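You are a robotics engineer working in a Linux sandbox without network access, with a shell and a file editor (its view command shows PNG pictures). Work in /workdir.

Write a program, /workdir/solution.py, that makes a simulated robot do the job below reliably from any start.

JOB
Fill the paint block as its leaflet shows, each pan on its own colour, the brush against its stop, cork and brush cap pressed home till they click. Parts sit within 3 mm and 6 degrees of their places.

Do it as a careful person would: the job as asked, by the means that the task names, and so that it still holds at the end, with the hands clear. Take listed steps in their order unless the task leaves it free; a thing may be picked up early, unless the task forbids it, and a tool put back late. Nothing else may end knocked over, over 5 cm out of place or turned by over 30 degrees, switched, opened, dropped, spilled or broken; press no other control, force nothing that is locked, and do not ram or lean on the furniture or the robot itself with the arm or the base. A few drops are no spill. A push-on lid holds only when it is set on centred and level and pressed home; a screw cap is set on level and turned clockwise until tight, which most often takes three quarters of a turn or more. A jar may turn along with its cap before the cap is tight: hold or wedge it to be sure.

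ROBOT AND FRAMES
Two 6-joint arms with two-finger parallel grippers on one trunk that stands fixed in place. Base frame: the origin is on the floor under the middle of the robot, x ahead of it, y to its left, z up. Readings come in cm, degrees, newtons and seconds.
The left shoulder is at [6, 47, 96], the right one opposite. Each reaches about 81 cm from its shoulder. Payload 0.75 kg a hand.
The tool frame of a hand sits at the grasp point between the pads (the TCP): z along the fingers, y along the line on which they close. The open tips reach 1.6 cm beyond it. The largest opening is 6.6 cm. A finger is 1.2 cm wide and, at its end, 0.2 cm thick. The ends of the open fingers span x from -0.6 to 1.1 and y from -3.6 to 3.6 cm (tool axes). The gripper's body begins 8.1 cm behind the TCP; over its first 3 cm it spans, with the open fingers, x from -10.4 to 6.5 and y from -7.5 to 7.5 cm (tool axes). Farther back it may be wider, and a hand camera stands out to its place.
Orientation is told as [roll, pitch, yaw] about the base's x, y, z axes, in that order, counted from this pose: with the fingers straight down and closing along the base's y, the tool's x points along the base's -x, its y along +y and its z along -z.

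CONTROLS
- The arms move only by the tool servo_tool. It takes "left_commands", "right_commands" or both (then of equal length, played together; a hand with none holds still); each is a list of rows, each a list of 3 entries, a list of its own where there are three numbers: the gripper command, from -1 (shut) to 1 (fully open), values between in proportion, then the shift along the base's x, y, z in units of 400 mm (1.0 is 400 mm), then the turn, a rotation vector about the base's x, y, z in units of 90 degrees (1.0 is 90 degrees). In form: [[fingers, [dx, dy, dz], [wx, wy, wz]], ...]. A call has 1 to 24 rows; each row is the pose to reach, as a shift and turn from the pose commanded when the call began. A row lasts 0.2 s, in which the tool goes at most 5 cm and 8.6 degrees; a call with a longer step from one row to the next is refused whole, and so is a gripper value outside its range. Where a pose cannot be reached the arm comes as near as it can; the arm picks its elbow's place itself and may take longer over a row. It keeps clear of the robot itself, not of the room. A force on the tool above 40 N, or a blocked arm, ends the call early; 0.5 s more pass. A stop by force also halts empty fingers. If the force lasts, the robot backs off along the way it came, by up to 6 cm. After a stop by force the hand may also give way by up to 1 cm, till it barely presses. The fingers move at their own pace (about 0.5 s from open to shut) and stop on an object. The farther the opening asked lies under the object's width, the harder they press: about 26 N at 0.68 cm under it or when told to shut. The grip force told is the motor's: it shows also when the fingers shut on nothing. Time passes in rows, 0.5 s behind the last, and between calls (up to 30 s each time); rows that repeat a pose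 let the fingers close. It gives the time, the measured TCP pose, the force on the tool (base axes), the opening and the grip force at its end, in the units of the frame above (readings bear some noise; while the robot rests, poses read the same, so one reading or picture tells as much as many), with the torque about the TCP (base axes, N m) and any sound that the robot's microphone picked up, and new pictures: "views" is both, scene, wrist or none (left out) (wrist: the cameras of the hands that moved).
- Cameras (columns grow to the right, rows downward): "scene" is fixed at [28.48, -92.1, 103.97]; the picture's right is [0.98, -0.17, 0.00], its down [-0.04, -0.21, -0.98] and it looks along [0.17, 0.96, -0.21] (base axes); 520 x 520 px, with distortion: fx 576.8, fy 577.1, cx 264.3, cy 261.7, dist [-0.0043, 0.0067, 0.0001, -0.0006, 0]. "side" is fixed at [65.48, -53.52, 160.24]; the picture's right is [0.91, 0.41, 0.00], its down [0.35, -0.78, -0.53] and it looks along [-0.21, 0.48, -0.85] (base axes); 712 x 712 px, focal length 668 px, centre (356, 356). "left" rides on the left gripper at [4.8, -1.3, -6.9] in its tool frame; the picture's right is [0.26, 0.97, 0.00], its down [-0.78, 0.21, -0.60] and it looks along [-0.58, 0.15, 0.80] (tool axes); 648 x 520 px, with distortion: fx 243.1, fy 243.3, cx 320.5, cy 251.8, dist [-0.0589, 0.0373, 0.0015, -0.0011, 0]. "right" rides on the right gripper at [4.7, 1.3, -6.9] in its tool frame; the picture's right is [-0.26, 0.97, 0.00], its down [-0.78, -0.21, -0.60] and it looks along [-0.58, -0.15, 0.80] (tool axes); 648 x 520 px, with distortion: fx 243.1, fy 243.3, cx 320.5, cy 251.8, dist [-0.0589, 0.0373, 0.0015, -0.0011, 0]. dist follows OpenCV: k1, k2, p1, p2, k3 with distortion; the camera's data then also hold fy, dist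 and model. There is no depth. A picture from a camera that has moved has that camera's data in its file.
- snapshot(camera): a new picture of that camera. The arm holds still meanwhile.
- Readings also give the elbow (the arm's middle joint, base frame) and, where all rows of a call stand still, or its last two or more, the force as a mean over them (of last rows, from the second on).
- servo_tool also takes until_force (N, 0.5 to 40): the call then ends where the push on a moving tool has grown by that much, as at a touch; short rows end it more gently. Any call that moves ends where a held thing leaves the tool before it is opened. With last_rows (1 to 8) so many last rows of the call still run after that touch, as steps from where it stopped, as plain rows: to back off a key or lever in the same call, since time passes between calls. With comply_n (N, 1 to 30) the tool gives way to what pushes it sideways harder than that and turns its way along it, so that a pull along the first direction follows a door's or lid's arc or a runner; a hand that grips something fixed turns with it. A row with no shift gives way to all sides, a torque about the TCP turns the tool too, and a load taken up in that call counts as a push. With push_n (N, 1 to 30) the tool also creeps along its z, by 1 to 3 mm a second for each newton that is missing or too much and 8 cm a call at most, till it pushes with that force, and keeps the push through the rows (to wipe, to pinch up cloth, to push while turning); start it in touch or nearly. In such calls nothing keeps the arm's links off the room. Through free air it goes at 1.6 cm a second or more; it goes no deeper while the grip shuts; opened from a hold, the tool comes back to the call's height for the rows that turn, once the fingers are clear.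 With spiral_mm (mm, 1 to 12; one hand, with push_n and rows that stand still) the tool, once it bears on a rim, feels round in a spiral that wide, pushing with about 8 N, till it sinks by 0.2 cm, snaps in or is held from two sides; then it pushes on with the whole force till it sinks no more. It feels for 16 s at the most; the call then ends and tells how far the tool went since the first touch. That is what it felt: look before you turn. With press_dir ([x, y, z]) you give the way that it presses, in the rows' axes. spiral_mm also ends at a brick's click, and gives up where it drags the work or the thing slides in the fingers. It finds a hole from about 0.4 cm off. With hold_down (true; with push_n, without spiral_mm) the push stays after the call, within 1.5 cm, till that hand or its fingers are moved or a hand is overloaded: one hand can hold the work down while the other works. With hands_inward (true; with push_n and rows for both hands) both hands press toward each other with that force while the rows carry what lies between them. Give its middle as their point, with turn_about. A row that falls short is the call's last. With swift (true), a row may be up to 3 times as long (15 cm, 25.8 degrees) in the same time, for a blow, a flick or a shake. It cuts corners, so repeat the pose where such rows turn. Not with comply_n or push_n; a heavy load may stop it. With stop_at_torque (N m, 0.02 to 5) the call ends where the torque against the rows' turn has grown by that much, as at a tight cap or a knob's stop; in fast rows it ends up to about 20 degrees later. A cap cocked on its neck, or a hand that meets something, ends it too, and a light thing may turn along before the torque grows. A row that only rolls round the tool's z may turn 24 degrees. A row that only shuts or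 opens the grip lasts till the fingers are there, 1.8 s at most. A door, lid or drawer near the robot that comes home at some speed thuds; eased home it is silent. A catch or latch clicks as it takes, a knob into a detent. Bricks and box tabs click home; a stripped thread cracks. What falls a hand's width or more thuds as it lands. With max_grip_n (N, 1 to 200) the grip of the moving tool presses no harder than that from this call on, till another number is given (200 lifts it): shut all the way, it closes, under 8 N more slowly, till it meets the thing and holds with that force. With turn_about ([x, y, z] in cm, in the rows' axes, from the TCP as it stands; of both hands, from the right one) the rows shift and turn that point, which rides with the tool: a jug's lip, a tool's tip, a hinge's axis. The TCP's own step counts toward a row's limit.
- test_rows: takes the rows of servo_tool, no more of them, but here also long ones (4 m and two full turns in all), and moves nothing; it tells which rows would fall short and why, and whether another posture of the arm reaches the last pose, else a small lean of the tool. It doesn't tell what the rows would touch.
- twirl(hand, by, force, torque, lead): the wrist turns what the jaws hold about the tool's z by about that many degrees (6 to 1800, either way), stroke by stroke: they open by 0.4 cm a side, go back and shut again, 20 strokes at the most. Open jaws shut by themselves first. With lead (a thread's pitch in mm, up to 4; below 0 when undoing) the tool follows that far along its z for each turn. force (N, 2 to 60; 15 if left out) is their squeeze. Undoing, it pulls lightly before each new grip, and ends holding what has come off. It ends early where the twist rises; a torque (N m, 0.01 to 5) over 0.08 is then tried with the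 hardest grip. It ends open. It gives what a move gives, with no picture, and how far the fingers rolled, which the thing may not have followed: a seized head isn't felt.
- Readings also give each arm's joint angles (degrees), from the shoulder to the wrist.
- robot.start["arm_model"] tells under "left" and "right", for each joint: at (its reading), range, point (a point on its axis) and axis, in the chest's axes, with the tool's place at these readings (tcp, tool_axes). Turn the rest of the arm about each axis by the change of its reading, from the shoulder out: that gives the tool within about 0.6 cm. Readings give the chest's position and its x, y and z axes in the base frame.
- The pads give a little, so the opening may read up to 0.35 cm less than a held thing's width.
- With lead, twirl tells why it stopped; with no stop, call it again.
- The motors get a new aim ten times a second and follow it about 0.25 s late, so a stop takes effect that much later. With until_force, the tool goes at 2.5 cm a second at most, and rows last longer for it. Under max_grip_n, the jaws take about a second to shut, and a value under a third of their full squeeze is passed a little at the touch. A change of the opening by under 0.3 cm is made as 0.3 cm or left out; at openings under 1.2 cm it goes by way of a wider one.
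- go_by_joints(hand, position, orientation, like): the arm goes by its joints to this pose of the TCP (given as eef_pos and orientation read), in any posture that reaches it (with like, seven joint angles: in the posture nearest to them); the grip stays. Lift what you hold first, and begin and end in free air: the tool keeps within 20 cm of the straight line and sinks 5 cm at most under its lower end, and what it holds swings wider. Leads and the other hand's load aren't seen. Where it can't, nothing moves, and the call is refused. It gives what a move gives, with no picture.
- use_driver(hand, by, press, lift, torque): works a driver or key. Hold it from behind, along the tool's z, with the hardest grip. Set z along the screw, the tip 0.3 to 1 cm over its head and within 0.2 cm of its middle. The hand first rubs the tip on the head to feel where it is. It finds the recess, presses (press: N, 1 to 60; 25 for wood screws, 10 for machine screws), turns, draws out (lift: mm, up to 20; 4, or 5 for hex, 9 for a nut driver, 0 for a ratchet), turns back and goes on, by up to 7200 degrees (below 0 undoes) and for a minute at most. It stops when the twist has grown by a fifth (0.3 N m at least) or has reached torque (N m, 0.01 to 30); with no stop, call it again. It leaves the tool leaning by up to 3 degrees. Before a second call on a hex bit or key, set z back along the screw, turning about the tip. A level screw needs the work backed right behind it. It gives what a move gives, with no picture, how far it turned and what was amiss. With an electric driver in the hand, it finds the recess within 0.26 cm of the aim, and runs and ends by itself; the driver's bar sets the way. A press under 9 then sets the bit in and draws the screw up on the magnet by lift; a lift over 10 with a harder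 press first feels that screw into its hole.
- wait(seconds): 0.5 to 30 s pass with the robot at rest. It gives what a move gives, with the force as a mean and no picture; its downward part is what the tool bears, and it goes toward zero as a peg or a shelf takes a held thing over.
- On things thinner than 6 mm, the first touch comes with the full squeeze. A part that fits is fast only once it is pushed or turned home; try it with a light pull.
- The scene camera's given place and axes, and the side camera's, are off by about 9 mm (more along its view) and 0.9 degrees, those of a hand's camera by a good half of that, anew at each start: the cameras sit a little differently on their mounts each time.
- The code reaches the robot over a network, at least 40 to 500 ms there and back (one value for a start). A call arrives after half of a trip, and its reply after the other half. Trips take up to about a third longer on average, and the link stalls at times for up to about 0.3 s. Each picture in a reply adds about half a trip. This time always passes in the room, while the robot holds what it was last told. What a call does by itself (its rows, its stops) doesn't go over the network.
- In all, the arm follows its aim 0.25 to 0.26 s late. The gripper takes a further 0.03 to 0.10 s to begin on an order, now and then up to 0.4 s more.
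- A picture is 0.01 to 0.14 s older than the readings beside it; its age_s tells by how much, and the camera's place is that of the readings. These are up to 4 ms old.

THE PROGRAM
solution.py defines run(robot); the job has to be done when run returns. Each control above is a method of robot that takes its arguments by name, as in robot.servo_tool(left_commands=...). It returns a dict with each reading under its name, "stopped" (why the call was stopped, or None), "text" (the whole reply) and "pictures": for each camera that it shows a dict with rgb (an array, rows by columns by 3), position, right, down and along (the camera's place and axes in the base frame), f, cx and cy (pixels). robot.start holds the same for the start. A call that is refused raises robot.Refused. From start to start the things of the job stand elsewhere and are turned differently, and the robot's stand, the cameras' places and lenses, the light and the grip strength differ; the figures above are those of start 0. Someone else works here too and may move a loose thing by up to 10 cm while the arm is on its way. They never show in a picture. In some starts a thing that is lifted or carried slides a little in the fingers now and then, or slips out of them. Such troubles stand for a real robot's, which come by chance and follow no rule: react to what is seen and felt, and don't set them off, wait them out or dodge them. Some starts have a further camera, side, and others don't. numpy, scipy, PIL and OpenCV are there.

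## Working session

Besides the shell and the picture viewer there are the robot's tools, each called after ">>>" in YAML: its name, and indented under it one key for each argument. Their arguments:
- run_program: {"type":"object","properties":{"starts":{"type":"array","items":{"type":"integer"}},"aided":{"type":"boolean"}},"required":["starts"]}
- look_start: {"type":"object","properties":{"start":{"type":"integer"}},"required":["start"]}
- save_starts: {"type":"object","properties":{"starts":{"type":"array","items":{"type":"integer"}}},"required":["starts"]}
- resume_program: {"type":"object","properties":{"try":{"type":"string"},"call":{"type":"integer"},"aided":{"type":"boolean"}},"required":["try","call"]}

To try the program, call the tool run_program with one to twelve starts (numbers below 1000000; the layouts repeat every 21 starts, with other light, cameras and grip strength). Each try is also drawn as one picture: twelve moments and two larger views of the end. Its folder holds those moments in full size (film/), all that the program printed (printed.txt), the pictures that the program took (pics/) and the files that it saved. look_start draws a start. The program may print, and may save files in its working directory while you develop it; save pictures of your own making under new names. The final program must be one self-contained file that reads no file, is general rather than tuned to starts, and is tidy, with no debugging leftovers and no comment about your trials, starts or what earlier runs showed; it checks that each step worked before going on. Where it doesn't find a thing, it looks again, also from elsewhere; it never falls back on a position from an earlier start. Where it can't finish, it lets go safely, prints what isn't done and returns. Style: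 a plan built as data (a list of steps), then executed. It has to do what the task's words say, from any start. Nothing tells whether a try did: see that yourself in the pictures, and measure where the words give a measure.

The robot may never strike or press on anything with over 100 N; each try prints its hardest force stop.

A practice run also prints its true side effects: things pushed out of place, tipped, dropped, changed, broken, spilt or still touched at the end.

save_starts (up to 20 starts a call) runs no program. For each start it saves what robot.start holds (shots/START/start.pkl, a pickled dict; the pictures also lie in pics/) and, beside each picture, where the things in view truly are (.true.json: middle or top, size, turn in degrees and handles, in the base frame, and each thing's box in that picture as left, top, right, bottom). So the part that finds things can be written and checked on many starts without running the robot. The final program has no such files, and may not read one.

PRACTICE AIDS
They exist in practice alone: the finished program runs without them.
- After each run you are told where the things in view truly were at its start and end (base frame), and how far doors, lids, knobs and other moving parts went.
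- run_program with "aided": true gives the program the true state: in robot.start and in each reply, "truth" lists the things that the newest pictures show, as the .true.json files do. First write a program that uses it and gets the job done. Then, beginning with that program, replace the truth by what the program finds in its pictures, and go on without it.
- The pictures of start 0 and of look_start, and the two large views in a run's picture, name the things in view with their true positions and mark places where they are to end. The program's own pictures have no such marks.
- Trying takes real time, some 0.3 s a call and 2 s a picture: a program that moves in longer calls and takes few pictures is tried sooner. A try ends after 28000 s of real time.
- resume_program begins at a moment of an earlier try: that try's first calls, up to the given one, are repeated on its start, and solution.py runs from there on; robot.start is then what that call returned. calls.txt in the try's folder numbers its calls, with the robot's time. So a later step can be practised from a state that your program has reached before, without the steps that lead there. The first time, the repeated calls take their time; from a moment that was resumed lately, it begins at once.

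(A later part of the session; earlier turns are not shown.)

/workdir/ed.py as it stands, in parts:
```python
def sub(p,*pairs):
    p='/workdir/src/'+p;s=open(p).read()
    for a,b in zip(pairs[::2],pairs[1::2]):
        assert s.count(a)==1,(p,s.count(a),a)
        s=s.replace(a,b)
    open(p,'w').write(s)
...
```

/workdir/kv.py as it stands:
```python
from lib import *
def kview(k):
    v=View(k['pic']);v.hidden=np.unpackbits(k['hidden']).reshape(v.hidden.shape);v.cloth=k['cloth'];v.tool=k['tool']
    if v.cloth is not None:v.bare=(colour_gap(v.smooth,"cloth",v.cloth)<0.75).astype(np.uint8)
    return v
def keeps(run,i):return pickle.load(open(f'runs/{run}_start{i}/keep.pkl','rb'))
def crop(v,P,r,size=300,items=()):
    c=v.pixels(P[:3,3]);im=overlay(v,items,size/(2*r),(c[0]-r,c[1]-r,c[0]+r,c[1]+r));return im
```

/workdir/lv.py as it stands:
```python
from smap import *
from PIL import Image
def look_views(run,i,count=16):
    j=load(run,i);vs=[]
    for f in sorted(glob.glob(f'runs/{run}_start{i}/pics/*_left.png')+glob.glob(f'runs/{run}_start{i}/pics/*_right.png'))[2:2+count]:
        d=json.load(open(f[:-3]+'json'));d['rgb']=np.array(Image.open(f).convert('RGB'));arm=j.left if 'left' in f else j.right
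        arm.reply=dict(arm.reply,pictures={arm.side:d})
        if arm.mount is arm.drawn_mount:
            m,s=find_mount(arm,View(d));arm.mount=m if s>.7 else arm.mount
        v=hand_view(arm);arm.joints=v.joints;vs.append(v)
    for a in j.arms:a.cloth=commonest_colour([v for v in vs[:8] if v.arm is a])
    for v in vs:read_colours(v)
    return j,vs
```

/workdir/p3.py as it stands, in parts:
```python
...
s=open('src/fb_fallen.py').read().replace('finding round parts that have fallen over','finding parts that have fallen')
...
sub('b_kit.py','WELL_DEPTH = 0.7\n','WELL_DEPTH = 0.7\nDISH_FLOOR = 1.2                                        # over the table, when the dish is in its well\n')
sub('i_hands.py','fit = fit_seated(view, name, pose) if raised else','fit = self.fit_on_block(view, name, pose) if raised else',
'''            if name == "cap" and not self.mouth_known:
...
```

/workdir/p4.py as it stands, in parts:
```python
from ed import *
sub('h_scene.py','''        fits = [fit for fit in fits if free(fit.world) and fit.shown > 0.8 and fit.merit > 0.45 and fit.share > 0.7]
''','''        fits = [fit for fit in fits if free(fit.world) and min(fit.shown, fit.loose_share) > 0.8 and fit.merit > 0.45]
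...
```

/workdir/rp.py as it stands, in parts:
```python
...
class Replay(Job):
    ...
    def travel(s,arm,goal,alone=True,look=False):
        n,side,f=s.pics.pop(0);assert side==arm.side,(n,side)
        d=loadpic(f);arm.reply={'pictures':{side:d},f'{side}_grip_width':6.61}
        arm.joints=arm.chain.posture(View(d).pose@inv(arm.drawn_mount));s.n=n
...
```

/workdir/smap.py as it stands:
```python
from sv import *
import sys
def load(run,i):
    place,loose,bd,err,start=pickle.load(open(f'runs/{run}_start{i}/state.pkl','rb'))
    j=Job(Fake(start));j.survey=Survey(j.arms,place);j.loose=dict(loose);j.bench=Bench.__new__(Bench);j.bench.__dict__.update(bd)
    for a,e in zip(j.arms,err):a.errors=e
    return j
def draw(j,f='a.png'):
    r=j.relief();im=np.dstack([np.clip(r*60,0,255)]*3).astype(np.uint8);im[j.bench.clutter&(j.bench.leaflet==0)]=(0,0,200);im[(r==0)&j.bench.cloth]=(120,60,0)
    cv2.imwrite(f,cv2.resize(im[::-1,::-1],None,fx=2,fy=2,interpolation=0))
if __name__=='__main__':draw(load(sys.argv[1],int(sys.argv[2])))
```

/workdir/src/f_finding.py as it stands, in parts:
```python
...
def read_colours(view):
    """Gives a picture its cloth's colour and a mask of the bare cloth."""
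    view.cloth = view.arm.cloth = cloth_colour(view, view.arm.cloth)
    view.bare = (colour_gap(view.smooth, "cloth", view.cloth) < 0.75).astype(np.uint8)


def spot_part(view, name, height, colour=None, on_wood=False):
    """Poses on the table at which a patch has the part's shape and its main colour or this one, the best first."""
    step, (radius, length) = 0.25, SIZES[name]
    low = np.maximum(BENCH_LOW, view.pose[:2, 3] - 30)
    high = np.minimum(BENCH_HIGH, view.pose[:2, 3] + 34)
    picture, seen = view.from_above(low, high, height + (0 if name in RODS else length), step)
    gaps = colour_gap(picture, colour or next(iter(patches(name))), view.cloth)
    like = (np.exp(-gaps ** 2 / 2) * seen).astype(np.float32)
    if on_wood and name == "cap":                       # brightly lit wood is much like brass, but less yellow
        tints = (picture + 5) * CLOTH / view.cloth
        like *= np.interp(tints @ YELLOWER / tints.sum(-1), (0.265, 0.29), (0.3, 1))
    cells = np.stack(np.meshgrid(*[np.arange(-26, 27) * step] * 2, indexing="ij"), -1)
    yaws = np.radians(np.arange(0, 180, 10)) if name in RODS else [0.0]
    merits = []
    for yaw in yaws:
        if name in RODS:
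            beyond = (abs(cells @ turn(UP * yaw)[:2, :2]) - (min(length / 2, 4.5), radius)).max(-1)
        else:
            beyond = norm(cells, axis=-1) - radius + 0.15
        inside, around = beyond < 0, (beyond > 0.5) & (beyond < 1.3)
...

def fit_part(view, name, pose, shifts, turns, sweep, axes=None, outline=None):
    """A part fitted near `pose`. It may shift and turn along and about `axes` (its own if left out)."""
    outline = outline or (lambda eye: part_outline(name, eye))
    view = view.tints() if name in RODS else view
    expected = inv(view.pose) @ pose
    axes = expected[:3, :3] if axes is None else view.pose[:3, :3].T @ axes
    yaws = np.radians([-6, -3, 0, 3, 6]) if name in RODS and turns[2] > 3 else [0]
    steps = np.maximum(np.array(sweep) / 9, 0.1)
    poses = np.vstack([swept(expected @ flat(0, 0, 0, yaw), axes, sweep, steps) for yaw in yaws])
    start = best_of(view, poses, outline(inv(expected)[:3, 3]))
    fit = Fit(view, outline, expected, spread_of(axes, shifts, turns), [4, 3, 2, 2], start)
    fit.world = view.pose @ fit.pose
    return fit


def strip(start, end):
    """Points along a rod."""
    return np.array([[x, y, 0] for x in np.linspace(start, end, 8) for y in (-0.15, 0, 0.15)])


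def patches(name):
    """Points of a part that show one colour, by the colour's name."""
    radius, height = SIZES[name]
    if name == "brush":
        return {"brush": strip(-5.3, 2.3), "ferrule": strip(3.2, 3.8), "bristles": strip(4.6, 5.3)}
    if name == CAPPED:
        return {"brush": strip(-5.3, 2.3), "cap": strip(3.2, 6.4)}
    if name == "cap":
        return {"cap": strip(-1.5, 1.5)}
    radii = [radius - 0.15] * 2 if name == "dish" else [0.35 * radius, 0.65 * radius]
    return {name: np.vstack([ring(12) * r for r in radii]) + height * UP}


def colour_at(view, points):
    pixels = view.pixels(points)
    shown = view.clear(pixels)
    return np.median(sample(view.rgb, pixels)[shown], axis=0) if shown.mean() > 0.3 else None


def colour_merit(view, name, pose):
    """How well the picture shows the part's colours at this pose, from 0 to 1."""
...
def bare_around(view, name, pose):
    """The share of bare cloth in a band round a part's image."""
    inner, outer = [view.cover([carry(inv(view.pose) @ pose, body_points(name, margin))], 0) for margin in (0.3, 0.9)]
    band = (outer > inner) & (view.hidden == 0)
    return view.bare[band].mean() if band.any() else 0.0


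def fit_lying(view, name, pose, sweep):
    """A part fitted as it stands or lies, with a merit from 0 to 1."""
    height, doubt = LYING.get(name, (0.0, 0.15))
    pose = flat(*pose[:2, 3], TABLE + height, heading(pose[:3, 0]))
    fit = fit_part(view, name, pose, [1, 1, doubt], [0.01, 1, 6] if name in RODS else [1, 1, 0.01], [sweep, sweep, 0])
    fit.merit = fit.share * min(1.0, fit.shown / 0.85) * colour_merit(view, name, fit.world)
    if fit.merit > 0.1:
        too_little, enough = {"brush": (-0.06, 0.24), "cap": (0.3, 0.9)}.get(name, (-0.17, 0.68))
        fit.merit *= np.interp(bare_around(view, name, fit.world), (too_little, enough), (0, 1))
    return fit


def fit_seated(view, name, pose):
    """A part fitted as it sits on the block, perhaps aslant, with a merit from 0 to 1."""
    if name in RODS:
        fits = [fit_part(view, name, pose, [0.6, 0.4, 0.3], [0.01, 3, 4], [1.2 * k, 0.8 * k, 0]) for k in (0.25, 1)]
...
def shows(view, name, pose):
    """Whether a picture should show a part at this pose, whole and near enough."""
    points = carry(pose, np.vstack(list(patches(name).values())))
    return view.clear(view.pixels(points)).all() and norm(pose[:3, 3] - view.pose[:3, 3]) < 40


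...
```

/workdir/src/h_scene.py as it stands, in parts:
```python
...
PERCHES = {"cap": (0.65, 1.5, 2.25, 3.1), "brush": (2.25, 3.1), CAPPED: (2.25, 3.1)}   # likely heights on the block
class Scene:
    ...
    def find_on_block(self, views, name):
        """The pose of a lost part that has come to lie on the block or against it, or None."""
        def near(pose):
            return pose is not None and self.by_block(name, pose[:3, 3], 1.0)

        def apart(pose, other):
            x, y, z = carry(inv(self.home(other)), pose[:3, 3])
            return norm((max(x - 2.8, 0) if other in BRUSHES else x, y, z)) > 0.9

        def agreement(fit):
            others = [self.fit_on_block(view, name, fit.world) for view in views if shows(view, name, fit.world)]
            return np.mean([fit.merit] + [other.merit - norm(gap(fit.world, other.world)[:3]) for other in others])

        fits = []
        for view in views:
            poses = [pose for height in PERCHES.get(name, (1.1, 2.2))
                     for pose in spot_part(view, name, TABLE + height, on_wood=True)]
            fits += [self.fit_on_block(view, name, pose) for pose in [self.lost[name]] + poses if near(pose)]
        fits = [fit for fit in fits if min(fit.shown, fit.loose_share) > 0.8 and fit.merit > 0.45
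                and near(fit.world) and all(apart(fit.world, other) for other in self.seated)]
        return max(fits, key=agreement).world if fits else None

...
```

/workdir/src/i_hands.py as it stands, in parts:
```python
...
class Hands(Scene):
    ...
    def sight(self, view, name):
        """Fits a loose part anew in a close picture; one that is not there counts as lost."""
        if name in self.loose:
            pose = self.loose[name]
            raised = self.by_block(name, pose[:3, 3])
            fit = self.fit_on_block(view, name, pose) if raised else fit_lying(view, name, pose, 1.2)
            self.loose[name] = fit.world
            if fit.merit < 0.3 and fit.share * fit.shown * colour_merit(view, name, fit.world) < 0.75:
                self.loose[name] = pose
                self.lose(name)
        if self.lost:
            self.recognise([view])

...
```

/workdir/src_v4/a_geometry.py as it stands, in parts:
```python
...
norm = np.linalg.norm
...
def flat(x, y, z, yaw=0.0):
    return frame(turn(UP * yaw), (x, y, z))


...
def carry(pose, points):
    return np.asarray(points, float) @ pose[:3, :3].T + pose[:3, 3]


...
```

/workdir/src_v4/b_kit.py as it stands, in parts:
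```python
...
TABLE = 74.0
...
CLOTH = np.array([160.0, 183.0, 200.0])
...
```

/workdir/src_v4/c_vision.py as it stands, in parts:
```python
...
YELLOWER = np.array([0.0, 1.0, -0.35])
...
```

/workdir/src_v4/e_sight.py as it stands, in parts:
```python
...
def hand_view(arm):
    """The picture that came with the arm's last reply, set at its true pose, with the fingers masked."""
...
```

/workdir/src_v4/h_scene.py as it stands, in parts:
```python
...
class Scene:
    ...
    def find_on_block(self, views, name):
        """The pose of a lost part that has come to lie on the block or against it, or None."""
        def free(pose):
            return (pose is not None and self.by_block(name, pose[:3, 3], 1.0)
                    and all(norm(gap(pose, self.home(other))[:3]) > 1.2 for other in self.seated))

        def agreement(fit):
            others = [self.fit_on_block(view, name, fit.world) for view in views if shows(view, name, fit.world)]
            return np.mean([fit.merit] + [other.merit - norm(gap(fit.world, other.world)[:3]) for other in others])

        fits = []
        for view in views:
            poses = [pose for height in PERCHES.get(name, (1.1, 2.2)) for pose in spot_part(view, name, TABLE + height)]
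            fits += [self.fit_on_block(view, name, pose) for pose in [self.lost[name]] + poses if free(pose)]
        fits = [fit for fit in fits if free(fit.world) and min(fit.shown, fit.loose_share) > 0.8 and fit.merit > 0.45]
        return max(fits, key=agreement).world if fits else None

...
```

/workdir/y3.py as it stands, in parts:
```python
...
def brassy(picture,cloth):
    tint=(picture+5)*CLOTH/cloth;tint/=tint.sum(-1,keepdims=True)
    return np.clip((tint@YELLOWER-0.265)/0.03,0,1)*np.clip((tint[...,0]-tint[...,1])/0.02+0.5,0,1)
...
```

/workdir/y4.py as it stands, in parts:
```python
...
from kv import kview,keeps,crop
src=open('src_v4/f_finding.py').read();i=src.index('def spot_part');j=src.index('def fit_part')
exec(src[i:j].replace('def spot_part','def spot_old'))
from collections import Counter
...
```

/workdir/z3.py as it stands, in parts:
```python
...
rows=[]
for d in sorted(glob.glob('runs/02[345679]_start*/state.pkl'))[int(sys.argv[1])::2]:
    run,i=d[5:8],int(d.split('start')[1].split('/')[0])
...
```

View /workdir/a.png

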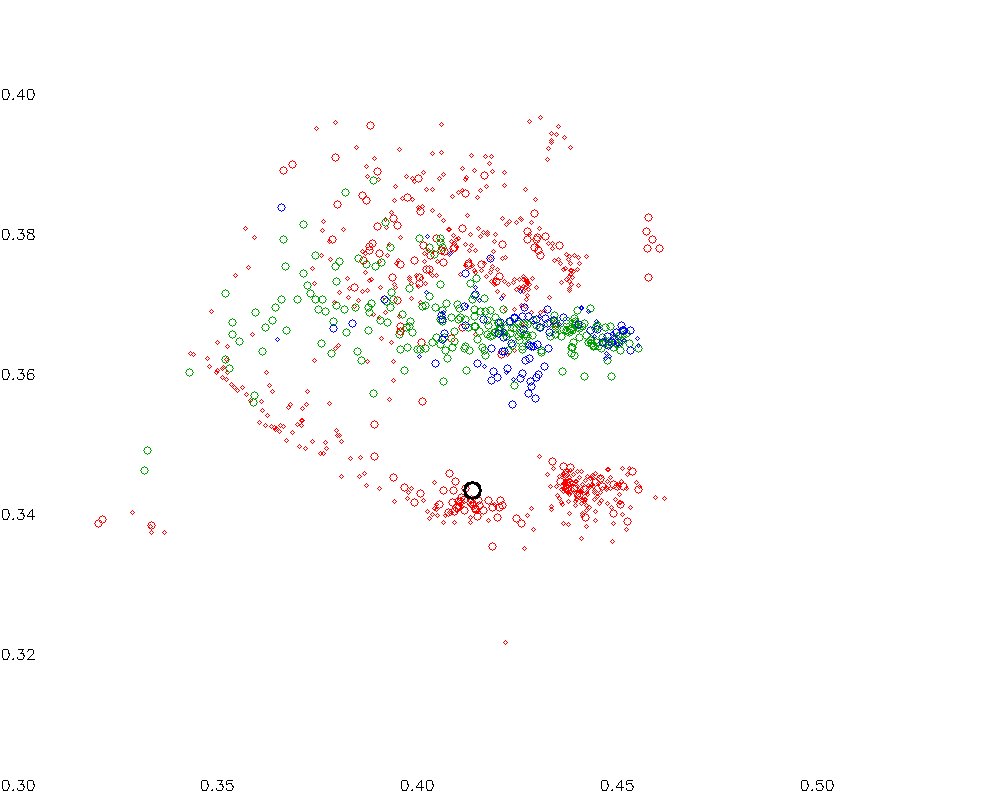

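```bash
cd /workdir && cp -r src src_v5 && cat ed.py && python - <<'EOF'
from ed import *
sub('f_finding.py','''def spot_part(view, name, height, colour=None, on_wood=False):''','''def brassy(view, colours):
    """A weight that is low for wood and cork, which look much like the cap's brass but are redder."""
    tints = (colours + 5) * CLOTH / view.cloth
    return np.interp(tints @ (0, 1, -0.15) / tints.sum(-1), (0.312, 0.324), (0.15, 1))


def spot_part(view, name, height, colour=None):''',
'''    if on_wood and name == "cap":                       # brightly lit wood is much like brass, but less yellow
        tints = (picture + 5) * CLOTH / view.cloth
        like *= np.interp(tints @ YELLOWER / tints.sum(-1), (0.265, 0.29), (0.3, 1))
''','''    if name == "cap":
        like *= brassy(view, picture)
''','"cap": (0.3, 0.9)}','"cap": (0.2, 0.75)}')
sub('h_scene.py','''            poses = [pose for height in PERCHES.get(name, (1.1, 2.2))
                     for pose in spot_part(view, name, TABLE + height, on_wood=True)]
''','''            poses = [pose for height in PERCHES.get(name, (1.1, 2.2)) for pose in spot_part(view, name, TABLE + height)]
''')
EOF
cat > z5.py <<'EOF'
# spot rate of the true cap in natural look-over views, old and new
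from lv import *
from collections import Counter
src=open('src_v5/f_finding.py').read();i=src.index('def spot_part');j=src.index('def fit_part')
exec(src[i:j].replace('def spot_part','def spot_old'))
C=Counter()
for d in sorted(glob.glob('runs/02[345679]_start*/state.pkl'))[int(sys.argv[1])::2]:
    run,i=d[5:8],int(d.split('start')[1].split('/')[0])
    j,vs=look_views(run,i);P=j.loose.get('cap')
    if P is None:continue
    n=Counter()
    for q,v in enumerate(vs):
        if not shows(v,'cap',P):continue
        r=tuple(any(norm(p[:2,3]-P[:2,3])<1.8 for p in s(v,'cap',TABLE+.65)) for s in(spot_old,spot_part));C[r]+=1;n[r]+=1
    if n[True,False] or n[True,True]+n[False,True]<2:print(run,i,dict(n),flush=True)
print(C)
EOF
(timeout 550 python z5.py 0 & timeout 550 python z5.py 1; wait)
```

```text
def sub(p,*pairs):
    p='/workdir/src/'+p;s=open(p).read()
    for a,b in zip(pairs[::2],pairs[1::2]):
        assert s.count(a)==1,(p,s.count(a),a)
        s=s.replace(a,b)
    open(p,'w').write(s)
def between(p,a,b,new):
    p='/workdir/src/'+p;s=open(p).read();i=s.index(a);j=s.index(b,i) if b else len(s)
    open(p,'w').write(s[:i]+new+s[j:])
023 52 {(True, True): 1}
023 62 {(False, False): 6}
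024 73 {(True, True): 1}
024 74 {(True, True): 3, (True, False): 1, (False, False): 1}
024 75 {(True, True): 1, (False, False): 1}
024 79 {(True, True): 3, (True, False): 1, (False, False): 2}
025 92 {(True, True): 1, (False, False): 3}
026 94 {(True, True): 1}
026 95 {(True, True): 2, (True, False): 1, (False, True): 1, (False, False): 1}
026 96 {(True, True): 1, (False, False): 1}
029 115 {(True, True): 1}
029 117 {(True, True): 1, (False, False): 2}
Counter({(True, True): 95, (False, False): 19, (False, True): 4, (True, False): 2})
Counter({(True, True): 101, (False, False): 26, (False, True): 4, (True, False): 1})
```

```bash
cd /workdir && (timeout 550 python z1.py 0 031 032 033 & timeout 550 python z1.py 1 031 032 033; wait); cat > z2.py <<'EOF'
import pickle,numpy as np
np.set_printoptions(precision=1,suppress=True)
R=pickle.load(open('/workdir/z1_0.pkl','rb'))+pickle.load(open('/workdir/z1_1.pkl','rb'))
tr=[r for r in R if r['T'] is not None and np.linalg.norm(r['P'][:2,3]-r['T'][:2])<1.2]
fa=[r for r in R if r['T'] is None or np.linalg.norm(r['P'][:2,3]-r['T'][:2])>2.5]
def show(r):print(r['run'],r['i'],r['n'],r['q'],r['P'][:2,3],'T',None if r['T'] is None else r['T'][:2],*[f"{k} {r[k]:.2f}" for k in('merit','share','col','bare')],f"d {r['dist']:.0f}",r['c'].astype(int),int(r['clutter']),r['inblock'][:2])
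print(len(tr),len(fa));seen=[]
for r in sorted(fa,key=lambda r:-r['merit']):
    if r['merit']>.25 and not any(s['i']==r['i'] and np.linalg.norm(s['P'][:2,3]-r['P'][:2,3])<3 for s in seen):show(r);seen.append(r)
print()
for r in tr:
    if (abs(r['inblock'][0])>12.6 or abs(r['inblock'][1])>10.8) and r['bare']<.7:show(r)
EOF
python z2.py
```

```text
144 750
033 4 167 0 [65.7 24.6] T [41.5 -0.7] merit 0.65 share 0.66 col 0.98 bare 0.83 d 54 [252 244 137] 0 [-19.3  20.5]
032 0 511 3 [39.8 19.2] T [ 81.7 -51.3] merit 0.59 share 0.80 col 0.74 bare 0.89 d 31 [130 125  76] 0 [-16.2 -10. ]
033 4 281 2 [ 63.8 -25.2] T [40.4 -7. ] merit 0.53 share 0.56 col 0.95 bare 0.83 d 40 [116  88  51] 0 [30.4 16.8]
033 5 1000 3 [61.6 22. ] T [ 45.4 -11.8] merit 0.53 share 0.53 col 1.00 bare 0.79 d 39 [253 253 154] 0 [-23.3  15.9]
033 0 389 1 [ 52.7 -56.3] T [39.6 -7.9] merit 0.48 share 0.50 col 0.97 bare 0.78 d 37 [155 128  58] 1 [55.9 16.7]
033 8 251 4 [ 50.3 -60.6] T [ 35.5 -16.9] merit 0.48 share 0.67 col 0.86 bare 0.82 d 38 [139 110  41] 1 [63.3 -0.6]
033 4 289 1 [ 51.1 -51.5] T [40.4 -7. ] merit 0.48 share 0.60 col 0.98 bare 0.64 d 27 [248 213 111] 1 [56.2  3.3]
032 6 323 1 [54.1  8.3] T [39.  13.2] merit 0.47 share 0.61 col 1.00 bare 0.88 d 30 [254 255 191] 0 [-7.4  8.1]
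032 6 278 0 [ 40.9 -24.7] T [39.  13.2] merit 0.46 share 0.57 col 0.81 bare 0.75 d 23 [250 203 146] 1 [26.3 -3.5]
033 5 370 0 [ 72.9 -29.3] T [ 45.4 -11.8] merit 0.46 share 0.56 col 0.96 bare 0.67 d 37 [102  76  44] 0 [28.1 27. ]
033 2 232 2 [67.2 25.7] T [ 35.3 -11.9] merit 0.46 share 0.47 col 0.99 bare 0.74 d 39 [252 253 185] 0 [-27.1  17.7]
033 8 301 0 [ 50.1 -57.4] T [ 35.5 -16.9] merit 0.45 share 0.89 col 0.87 bare 0.73 d 36 [126 100  37] 1 [60.1 -0.5]
033 0 375 0 [ 51.2 -61.3] T [39.6 -7.9] merit 0.45 share 0.46 col 0.99 bare 0.76 d 40 [185 157  74] 1 [61.  16.1]
033 6 176 1 [51.7 17.1] T [ 40.7 -10. ] merit 0.43 share 0.44 col 0.98 bare 0.81 d 47 [253 240 139] 0 [-16.4   4.6]
032 5 120 1 [ 50.7 -56.6] T [ 44.5 -32.5] merit 0.43 share 0.59 col 0.99 bare 0.61 d 39 [235 205 110] 1 [55.5  4.5]
033 3 267 0 [60.9 17.5] T [41.6 -4.4] merit 0.43 share 0.46 col 0.94 bare 0.76 d 48 [204 192 103] 0 [-16.6  15.5]
032 4 180 5 [ 50.9 -47.8] T [41.5 -0.9] merit 0.42 share 0.65 col 0.94 bare 0.58 d 25 [249 219 116] 1 [52.6  2.3]
032 3 165 5 [ 50.9 -51.4] T [41.3  0.4] merit 0.42 share 0.51 col 0.99 bare 0.65 d 27 [218 194 104] 1 [54.9  5.6]
033 5 355 1 [ 52.  -52.7] T [ 45.4 -11.8] merit 0.42 share 0.71 col 1.00 bare 0.53 d 28 [253 217 114] 1 [51.6  6.1]
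033 1 215 5 [ 51.5 -51.3] T [41.7 -8.6] merit 0.41 share 0.51 col 0.98 bare 0.65 d 27 [251 212 107] 1 [54.1  6.4]
033 2 197 5 [ 51.4 -51.5] T [ 35.3 -11.9] merit 0.39 share 0.50 col 0.98 bare 0.64 d 27 [246 214 110] 1 [51.5 12.2]
033 8 293 1 [ 66.3 -39.5] T [ 35.5 -16.9] merit 0.39 share 0.46 col 0.95 bare 0.69 d 36 [171 129  73] 0 [43.7 17.1]
033 2 237 2 [ 60.9 -30.4] T [ 35.3 -11.9] merit 0.39 share 0.44 col 0.95 bare 0.71 d 41 [94 71 42] 0 [29.3 18.9]
032 6 291 3 [37.6 -6.5] T [39.  13.2] merit 0.38 share 0.44 col 1.00 bare 0.68 d 26 [255 254 208] 0 [ 8.1 -7.7]
032 6 142 0 [ 54.1 -25.7] T [40.6 -4.5] merit 0.37 share 0.41 col 0.96 bare 0.72 d 32 [167 120  66] 0 [26.4  9.7]
033 2 223 1 [ 51.1 -47.7] T [ 35.3 -11.9] merit 0.37 share 0.53 col 0.97 bare 0.60 d 25 [254 236 124] 1 [47.7 11.5]
032 6 197 0 [51.6 -8.5] T [45.7 -5.5] merit 0.36 share 0.51 col 0.98 bare 0.59 d 29 [255 242 185] 0 [9.5 6.4]
032 6 137 3 [40.3 11. ] T [40.6 -4.5] merit 0.35 share 0.49 col 0.98 bare 0.60 d 23 [254 237 174] 0 [-9.5 -6.1]
032 0 494 3 [55.7 25.1] T [ 81.7 -51.3] merit 0.34 share 0.35 col 0.97 bare 0.76 d 35 [246 237 145] 0 [-24.9   4.5]
032 6 171 1 [ 50.5 -57.4] T [40.6 -4.5] merit 0.34 share 0.50 col 1.00 bare 0.57 d 31 [254 254 161] 1 [58.4  7.3]
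032 6 278 2 [ 42.  -21.1] T [39.  13.2] merit 0.33 share 0.50 col 0.92 bare 0.70 d 26 [254 221 159] 1 [22.6 -2.6]
033 0 291 3 [51.  -8.9] T [39.6 -7.9] merit 0.33 share 0.51 col 0.99 bare 0.56 d 29 [255 248 185] 0 [9.4 6.5]
032 1 85 5 [ 51.1 -47.6] T [ 51.5 -15. ] merit 0.33 share 0.49 col 0.94 bare 0.59 d 24 [238 202 105] 1 [50.2  5.7]
032 3 165 5 [ 50.7 -47.6] T [41.3  0.4] merit 0.31 share 0.47 col 0.94 bare 0.59 d 25 [221 201 112] 1 [51.2  5.3]
033 1 231 1 [55.  25.7] T [41.7 -8.6] merit 0.30 share 0.32 col 0.92 bare 0.76 d 47 [177 158  87] 0 [-23.    8.8]
033 0 347 1 [53.3 -6.5] T [39.6 -7.9] merit 0.29 share 0.41 col 1.00 bare 0.58 d 32 [254 250 182] 0 [6.6 8.4]
032 5 232 0 [58.3 21.6] T [43.7 -5.2] merit 0.28 share 0.41 col 0.68 bare 0.83 d 47 [125 127  83] 0 [-22.8  12.4]
033 8 114 0 [ 44.5 -12.1] T [ 44.5 -30.6] merit 0.28 share 0.85 col 0.79 bare 0.43 d 25 [148 140  82] 0 [14.3 -2.3]
032 7 190 0 [55.1 16.6] T [40.  -4.6] merit 0.28 share 0.59 col 0.96 bare 0.47 d 44 [251 227 101] 0 [-14.9   9.1]
032 0 181 3 [ 41.6 -30.6] T [ 81.7 -51.3] merit 0.28 share 0.32 col 0.93 bare 0.71 d 33 [244 185 106] 0 [32.5  0.9]

033 0 195 0 [ 40.8 -12.7] T [ 40.2 -12.2] merit 0.36 share 0.90 col 0.85 bare 0.57 d 32 [225 191 114] 0 [15.1 -3. ]
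033 2 197 7 [ 35.6 -12. ] T [ 35.3 -11.9] merit 0.33 share 0.76 col 0.95 bare 0.45 d 22 [227 200 112] 0 [14.4 -8.7]
033 2 219 1 [ 35.6 -12. ] T [ 35.3 -11.9] merit 0.36 share 0.99 col 0.95 bare 0.41 d 24 [202 166  81] 0 [14.3 -8.6]
033 2 223 3 [ 35.6 -12. ] T [ 35.3 -11.9] merit 0.28 share 0.68 col 0.93 bare 0.44 d 22 [221 196 112] 0 [14.3 -8.6]
033 2 237 0 [ 35.5 -12. ] T [ 35.3 -11.9] merit 0.69 share 0.90 col 0.94 bare 0.65 d 26 [232 197 103] 0 [14.4 -8.7]
033 2 237 3 [ 35.8 -12.2] T [ 35.3 -11.9] merit 0.35 share 0.63 col 0.95 bare 0.52 d 22 [251 226 132] 0 [14.5 -8.4]
033 8 199 1 [ 35.3 -17.1] T [ 35.5 -16.9] merit 0.35 share 0.65 col 0.99 bare 0.50 d 28 [253 245 167] 0 [ 18.8 -11.9]
033 8 203 3 [ 35.3 -17.1] T [ 35.5 -16.9] merit 0.31 share 0.72 col 0.99 bare 0.44 d 23 [251 213 107] 0 [ 18.7 -11.9]
033 8 218 0 [ 35.3 -17.1] T [ 35.5 -16.9] merit 0.46 share 1.00 col 0.85 bare 0.50 d 18 [231 202 121] 0 [ 18.5 -12. ]
033 8 221 1 [ 35.2 -17.1] T [ 35.5 -16.9] merit 0.35 share 1.00 col 0.95 bare 0.41 d 24 [235 187  91] 0 [ 18.6 -12.1]
033 8 225 3 [ 35.3 -17. ] T [ 35.5 -16.9] merit 0.38 share 0.81 col 0.98 bare 0.46 d 23 [250 212 108] 0 [ 18.5 -12. ]
033 8 239 0 [ 35.2 -17.2] T [ 35.5 -16.9] merit 0.42 share 0.97 col 0.94 bare 0.45 d 23 [233 200 105] 0 [ 18.6 -12.1]
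033 8 239 3 [ 35.5 -17.1] T [ 35.5 -16.9] merit 0.38 share 0.68 col 0.95 bare 0.52 d 25 [255 226 126] 0 [ 18.5 -11.8]
033 8 251 7 [ 35.3 -17.1] T [ 35.5 -16.9] merit 0.30 share 0.71 col 0.99 bare 0.44 d 24 [253 211 105] 0 [ 18.7 -11.9]
033 8 253 1 [ 35.3 -17.1] T [ 35.5 -16.9] merit 0.34 share 1.00 col 0.95 bare 0.40 d 24 [234 186  91] 0 [ 18.7 -11.9]
033 8 257 3 [ 35.3 -17.1] T [ 35.5 -16.9] merit 0.30 share 0.66 col 0.99 bare 0.45 d 24 [253 224 114] 0 [ 18.7 -11.9]
033 8 271 0 [ 35.2 -17.2] T [ 35.5 -16.9] merit 0.46 share 1.00 col 0.99 bare 0.46 d 23 [208 169  82] 0 [ 18.8 -12. ]
033 8 271 3 [ 35.5 -17.2] T [ 35.5 -16.9] merit 0.30 share 0.54 col 0.99 bare 0.51 d 25 [255 251 141] 0 [ 18.8 -11.7]
033 8 275 1 [ 35.3 -17.1] T [ 35.5 -16.9] merit 0.34 share 1.00 col 0.94 bare 0.40 d 24 [241 193  94] 0 [ 18.7 -11.9]
033 8 279 3 [ 35.3 -17. ] T [ 35.5 -16.9] merit 0.42 share 0.94 col 0.97 bare 0.46 d 23 [249 210 104] 0 [ 18.7 -11.9]
033 8 293 0 [ 35.2 -17.1] T [ 35.5 -16.9] merit 0.45 share 1.00 col 0.97 bare 0.46 d 23 [235 204 106] 0 [ 18.8 -12. ]
033 8 293 3 [ 35.5 -17.2] T [ 35.5 -16.9] merit 0.28 share 0.53 col 0.96 bare 0.50 d 25 [255 230 126] 0 [ 18.8 -11.7]
033 8 297 1 [ 35.3 -17.1] T [ 35.5 -16.9] merit 0.33 share 0.97 col 0.93 bare 0.40 d 24 [240 191  94] 0 [ 18.8 -11.9]
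033 8 301 3 [ 35.3 -17.1] T [ 35.5 -16.9] merit 0.31 share 0.74 col 0.97 bare 0.44 d 23 [234 194  96] 0 [ 18.7 -11.9]
033 8 315 0 [ 35.2 -17.1] T [ 35.5 -16.9] merit 0.45 share 1.00 col 0.99 bare 0.45 d 23 [214 176  87] 0 [ 18.8 -12. ]
033 8 315 3 [ 35.5 -17.2] T [ 35.5 -16.9] merit 0.28 share 0.51 col 0.96 bare 0.51 d 26 [251 220 121] 0 [ 18.8 -11.7]
033 3 219 0 [ 39.6 -13.1] T [ 39.7 -13. ] merit 0.43 share 0.66 col 0.96 bare 0.57 d 27 [196 173  96] 0 [13.6 -6.1]
033 3 219 1 [ 39.7 -13. ] T [ 39.7 -13. ] merit 0.51 share 1.00 col 0.86 bare 0.52 d 30 [209 190 122] 0 [13.6 -6.1]
```

```bash
cd /workdir && grep -h "sight cap" runs/02[3-9]_start*/dev.txt | awk '{print $4,$5}' | python -c "
import sys,numpy as np
a=np.loadtxt(sys.stdin);print(len(a));a=a[a[:,1]>.2]
print(np.percentile(a,[0,1,5,10,25,50,75,100],axis=0).T)"
python - <<'EOF'
from ed import *
sub('f_finding.py','''        too_little, enough = {"brush": (-0.06, 0.24), "cap": (0.2, 0.75)}.get(name, (-0.17, 0.68))
        fit.merit *= np.interp(bare_around(view, name, fit.world), (too_little, enough), (0, 1))
''','''        too_little, enough = {"brush": (-0.06, 0.24), "cap": (0.3, 0.9)}.get(name, (-0.17, 0.68))
        bare = bare_around(view, name, fit.world)
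        if name == "cap":                               # the edges of other things can pass for a faint cap
            colour = colour_at(view, carry(fit.world, patches(name)[name]))
            fit.merit *= 0.5 if colour is None else (1 + brassy(view, colour)) / 2
            bare += max(fit.share - 0.65, 0)
        fit.merit *= np.interp(bare, (too_little, enough), (0, 1))
''')
EOF
cat > z6.py <<'EOF'
# close views of the true cap in natural runs: merit with the brass test
from lv import *
import re
out=[]
for d in sorted(glob.glob('runs/02[345679]_start*/dev.txt'))[int(sys.argv[1])::2]:
    run,i=d[5:8],int(d.split('start')[1].split('/')[0])
    L=[l for l in open(d) if 'sight cap' in l]
    if not L:continue
    j,vs=look_views(run,i,8)
    for l in L:
        n=int(l[1:l.index(']')]);a=re.findall(r'-?\d+\.?\d*',l[l.index('cap'):]);m=float(a[1]);p=np.array(a[2:5],float)
        fs=[f for f in glob.glob(f'runs/{run}_start{i}/pics/*.png') if int(f.split('/')[-1].split('_')[0])==n and ('left' in f[-9:] or 'right' in f[-9:])]
        if not fs or m<.3:continue
        f=fs[0];D=json.load(open(f[:-3]+'json'));D['rgb']=np.array(Image.open(f).convert('RGB'));arm=j.left if 'left' in f[-9:] else j.right
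        arm.reply=dict(arm.reply,pictures={arm.side:D},**{arm.side+'_grip_width':2.9});v=hand_view(arm);read_colours(v)
        fit=max((fit_lying(v,'cap',flat(*p,y),1.2) for y in np.radians(range(0,180,12))),key=lambda f:f.share)
        c=colour_at(v,carry(fit.world,strip(-1.5,1.5)))
        if c is None:continue
        b=brassy(v,c);out.append((m,fit.merit,b))
        if b<.7:print(run,i,n,m,round(fit.merit,2),round(fit.share,2),round(b,2),c,flush=True)
print(len(out),np.percentile(out,[0,1,5,25,50],axis=0).T)
EOF
(timeout 550 python z6.py 0 & timeout 550 python z6.py 1; wait)
```

```text
124
[[0.63   0.8546 0.9045 0.96   0.97   1.     1.     1.    ]
 [0.61   0.7646 0.803  0.856  0.9075 0.94   0.97   1.    ]]
023 63 246 0.94 0.08 0.21 0.15 [178.51 133.25  77.85]
026 102 220 0.95 0.08 0.2 0.28 [152.52 156.92 127.64]
4 [[0.93 0.93 0.93 0.94 0.94]
 [0.08 0.08 0.08 0.08 0.2 ]
 [0.15 0.15 0.17 0.25 0.64]]
1 [[0.98 0.98 0.98 0.98 0.98]
 [0.58 0.58 0.58 0.58 0.58]
 [1.   1.   1.   1.   1.  ]]
```

```bash
cd /workdir && python - <<'EOF'
from ed import *
sub('f_finding.py','''        bare = bare_around(view, name, fit.world)
        if name == "cap":                               # the edges of other things can pass for a faint cap
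            colour = colour_at(view, carry(fit.world, patches(name)[name]))
            fit.merit *= 0.5 if colour is None else (1 + brassy(view, colour)) / 2
            bare += max(fit.share - 0.65, 0)
        fit.merit *= np.interp(bare, (too_little, enough), (0, 1))
''','''        sharpness = max(fit.share - 0.65, 0) * (name == "cap")      # a sharp outline makes up for near neighbours
        fit.merit *= np.interp(bare_around(view, name, fit.world) + sharpness, (too_little, enough), (0, 1))
''')
sub('i_hands.py','''            if fit.merit < 0.3 and fit.share * fit.shown * colour_merit(view, name, fit.world) < 0.75:
''','''            enough = 0.5 if name == "cap" and not raised else 0.3   # the edges of other things can pass for a cap
            if fit.merit < enough and fit.share * fit.shown * colour_merit(view, name, fit.world) < 0.75:
''')
EOF
grep -h "sight cap" runs/03[1-3]_start*/dev.txt | awk '{print $4,$5}' | sort | uniq -c | awk '$3<0.7 && $3>0.15'; cat src/k_job.py | sed -n 150,280p
```

```text
      1 0.53 0.29
      1 0.54 0.32
      1 0.54 0.34
      1 0.54 0.35
      1 0.56 0.32
      2 0.56 0.34
      3 0.56 0.35
      1 0.56 0.36
      1 0.56 0.39
      1 0.59 0.36
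      1 0.69 0.28
      1 0.71 0.45
      1 0.71 0.46
      1 0.71 0.47
      1 0.71 0.48
      2 0.74 0.48
      1 0.74 0.49
      2 0.74 0.50
      3 0.76 0.50
      2 0.76 0.51
      5 0.76 0.52
      3 0.76 0.53
      1 0.76 0.54
      1 0.79 0.51
      5 0.79 0.53
      3 0.79 0.54
      4 0.79 0.55
      3 0.82 0.54
      6 0.82 0.55
      6 0.82 0.56
      1 0.82 0.58
      1 0.84 0.65
      1 0.85 0.21
      1 0.85 0.22
      1 0.85 0.23
      1 0.85 0.56
      2 0.85 0.57
      2 0.85 0.58
      2 0.85 0.59
      1 0.85 0.68
      1 0.87 0.21
      1 0.87 0.22
      2 0.87 0.23
      1 0.87 0.24
      1 0.88 0.23
      1 0.91 0.23
      1 0.91 0.58
      1 0.93 0.23
      1 0.93 0.27
      1 0.93 0.55
      1 0.94 0.24
      1 0.94 0.39
      1 0.96 0.26
      1 0.96 0.27
      1 0.97 0.25
      1 0.99 0.39
      1 1.00 0.27
      1 1.00 0.56
            if lies_home(self.inspect(self.right, name)):
                return self.settle_in(name)
        arm = self.fetch(name)
        home = self.bring(arm, offset(0.6, 1.8))
        arm.reach(home @ offset(0.6, 0.85) @ inv(arm.held), 0.3, 0.22, 3)
        self.guide(arm, home, [[(0.6, 0.15)], [(-0.35, 0.15)], [(-0.35, -0.05)]])
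        self.let_go(arm)
        if not lies_home(self.inspect(arm, name)):
            raise Trouble(f"the {name} doesn't lie against its stop")
        self.settle_in(name)

    def face_bristles(self, arm, home):
        """Brings the cap's mouth in front of the brush's tip, by sight. Gives the tip's place from the cap's home."""
        brush = home @ inv(HOMES["cap"]) @ HOMES["brush"]
        tip = carry(inv(home) @ brush, BRUSH_TIP)
        for look, height in enumerate([1.2] + [0.12] * 6):
            arm.move(home @ offset(tip[0] + 2.7, height, 0, tip[1]) @ inv(arm.held), 0.4, look=True)
            view = hand_view(arm)
            fit = fit_part(view, "brush", brush, [0.3, 0.4, 0.05], [0.01, 0.3, 2], [0.6, 0.7, 0],
                           outline=bristle_outline)
            if fit.share > 0.7 and fit.sought > 16:
                tip = carry(inv(home) @ fit.world, BRUSH_TIP)
            elif look == 0:
                break
            felt, miss = self.feel(view), carry(inv(home) @ arm.pose @ arm.held, CAP_MOUTH) - tip
            if felt and abs(miss[1]) < 0.17 and -0.1 < miss[2] < 0.28:
                return tip
        raise Trouble("the cap doesn't come in front of the bristles")

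    def thread(self):
        """The cap takes the bristles in, is lifted over the pegs and left to roll in between them."""
        if "brush" not in self.seated:
            return
        arm = self.fetch("cap")
        home = self.bring(arm, offset(0, 3, 0, 1))
        self.mouth_known = False
        self.unseat("brush")
        x, y, _ = self.face_bristles(arm, home) + 1.55 * AHEAD
        self.guide(arm, home, [[(x, 0.05, 0, y)], [(x - 0.05, 0.7, 0, y / 2)], [(1.8, 0.7)]], free=True)
        self.guide(arm, home, [[(1.7, 0.1)]])
        self.release(arm, 1.0)
        arm.lift(2.5)
        self.seated.add(CAPPED)
        del self.loose["cap"], self.loose["brush"]

    def cap_on_bristles(self, arm):
        """Looks whether the cap lies in line with the brush. Gives its home, and how far it still is from there."""
        view, home = self.close_look(arm, "cap", 2.5)
        fit = fit_part(view, "cap", home @ offset(1.2, 0), [1.5, 0.3, 0.1], [0.01, 0.7, 3], [1.6, 0.5, 0])
        miss = (inv(home) @ fit.world)[:3, 3]
        if fit.share * colour_merit(view, "cap", fit.world) < 0.4 or not -0.5 < miss[0] < 2.5 or abs(miss[1]) > 0.6:
            self.seated.remove(CAPPED)
            self.loose["brush"], self.lost["cap"] = self.home("brush"), fit.world
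            raise Trouble("the cap doesn't lie between its pegs")
        return shifted(home, home[:3, 1] * miss[1] / 2), miss[0]

    def press_cap(self):
        """The cap is held low by its closed end and pressed on till it clicks, while the left hand holds the block."""
        if self.capped:
            return
        arm = self.right
        home, way = self.cap_on_bristles(arm)
        inward, across = -home[:3, 0], home[:3, 1]
        self.touch(self.left, carry(self.block, STEADY), alone=False, lean=30)
        arm.descend(home @ offset(way + 0.2, -0.18) @ holds_for("cap", STEEPEST)[0][1], 0.8)
        arm.grip(0)
        arm.clicked, start = False, carry(arm.pose, TIP)
        anchors = {self.left: self.left.joints, arm: arm.line(shifted(arm.pose, way / 2 * inward), 1.0)[-1]}
        for force in range(0, 22, 3):
            if not spans(arm, "cap"):
                break
            press({arm: force * (inward + 0.2 * across) - 4 * UP, self.left: -15 * UP - force * inward}, anchors)
            if arm.clicked or norm(carry(arm.pose, TIP) - start - way * inward) > max(way + 0.3, 1.0):
                break
        self.capped = arm.clicked
        press({arm: -2 * UP, self.left: -10 * UP})
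        arm.grip(span("cap") + 1.3)
        arm.lift(3.5)
        press({self.left: np.zeros(3)})
        self.left.lift(4)
        if not self.capped:
            raise Trouble("the cap doesn't click home")
        self.unseat(CAPPED)

    def look_at(self, arm, name, height=5.0):
        """Takes a close picture of a part's home."""
        arm.width = open_for(name)
        if name in RODS:
            hold = holds_for(name, STEEPEST)[0][1]
            self.travel(arm, shifted(self.home(name) @ hold, UP * height), look=True)
        else:
            self.view_from(arm, middle(name, self.home(name)), height)

    def close_look(self, arm, name, height):
        """A close picture of a part's home, and that home as seen from there."""
        for _ in range(3):
            self.look_at(arm, name, height)
            before, view = self.survey.place, self.look(arm)
            if view.block is None:
                self.find_block(arm)
            elif extent(self.survey.place - before) < 1.0:
                return view, view.block @ HOMES[name]
        raise Trouble("the block doesn't show from close by")

    def check(self):
        """A last look at all the parts; one that is not home after all is left to be done again."""
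        self.right.width = OPEN
        self.view_from(self.right, self.block[:3, 3], 10)
        view = self.look(self.right)
        for name in sorted(self.seated - {"pot", CAPPED}):
            home = (self.block if view.block is None else view.block) @ HOMES[name]
            fit = fit_seated(view, name, home)
            if fit.merit < 0.3 or not is_home(inv(home) @ fit.world):
                arm = self.nearest_arm(home[:3, 3])
                self.look_at(arm, name)
                self.unseat(name)
                if not is_home(self.inspect(arm, name)):
                    raise Trouble(f"the {name} has come out of its place")
                self.settle_in(name)

    def withdraw(self):
        """Leaves the hands empty and clear of the table."""
        for arm in self.arms:
            self.empty(arm)
        for arm in self.arms:
            self.park(arm)

    def undone(self):
        """The names of the parts that are not home."""
        home = self.seated | set(RODS if self.capped and CAPPED in self.seated else ())
        return [name for name in PARTS if name not in home]
```

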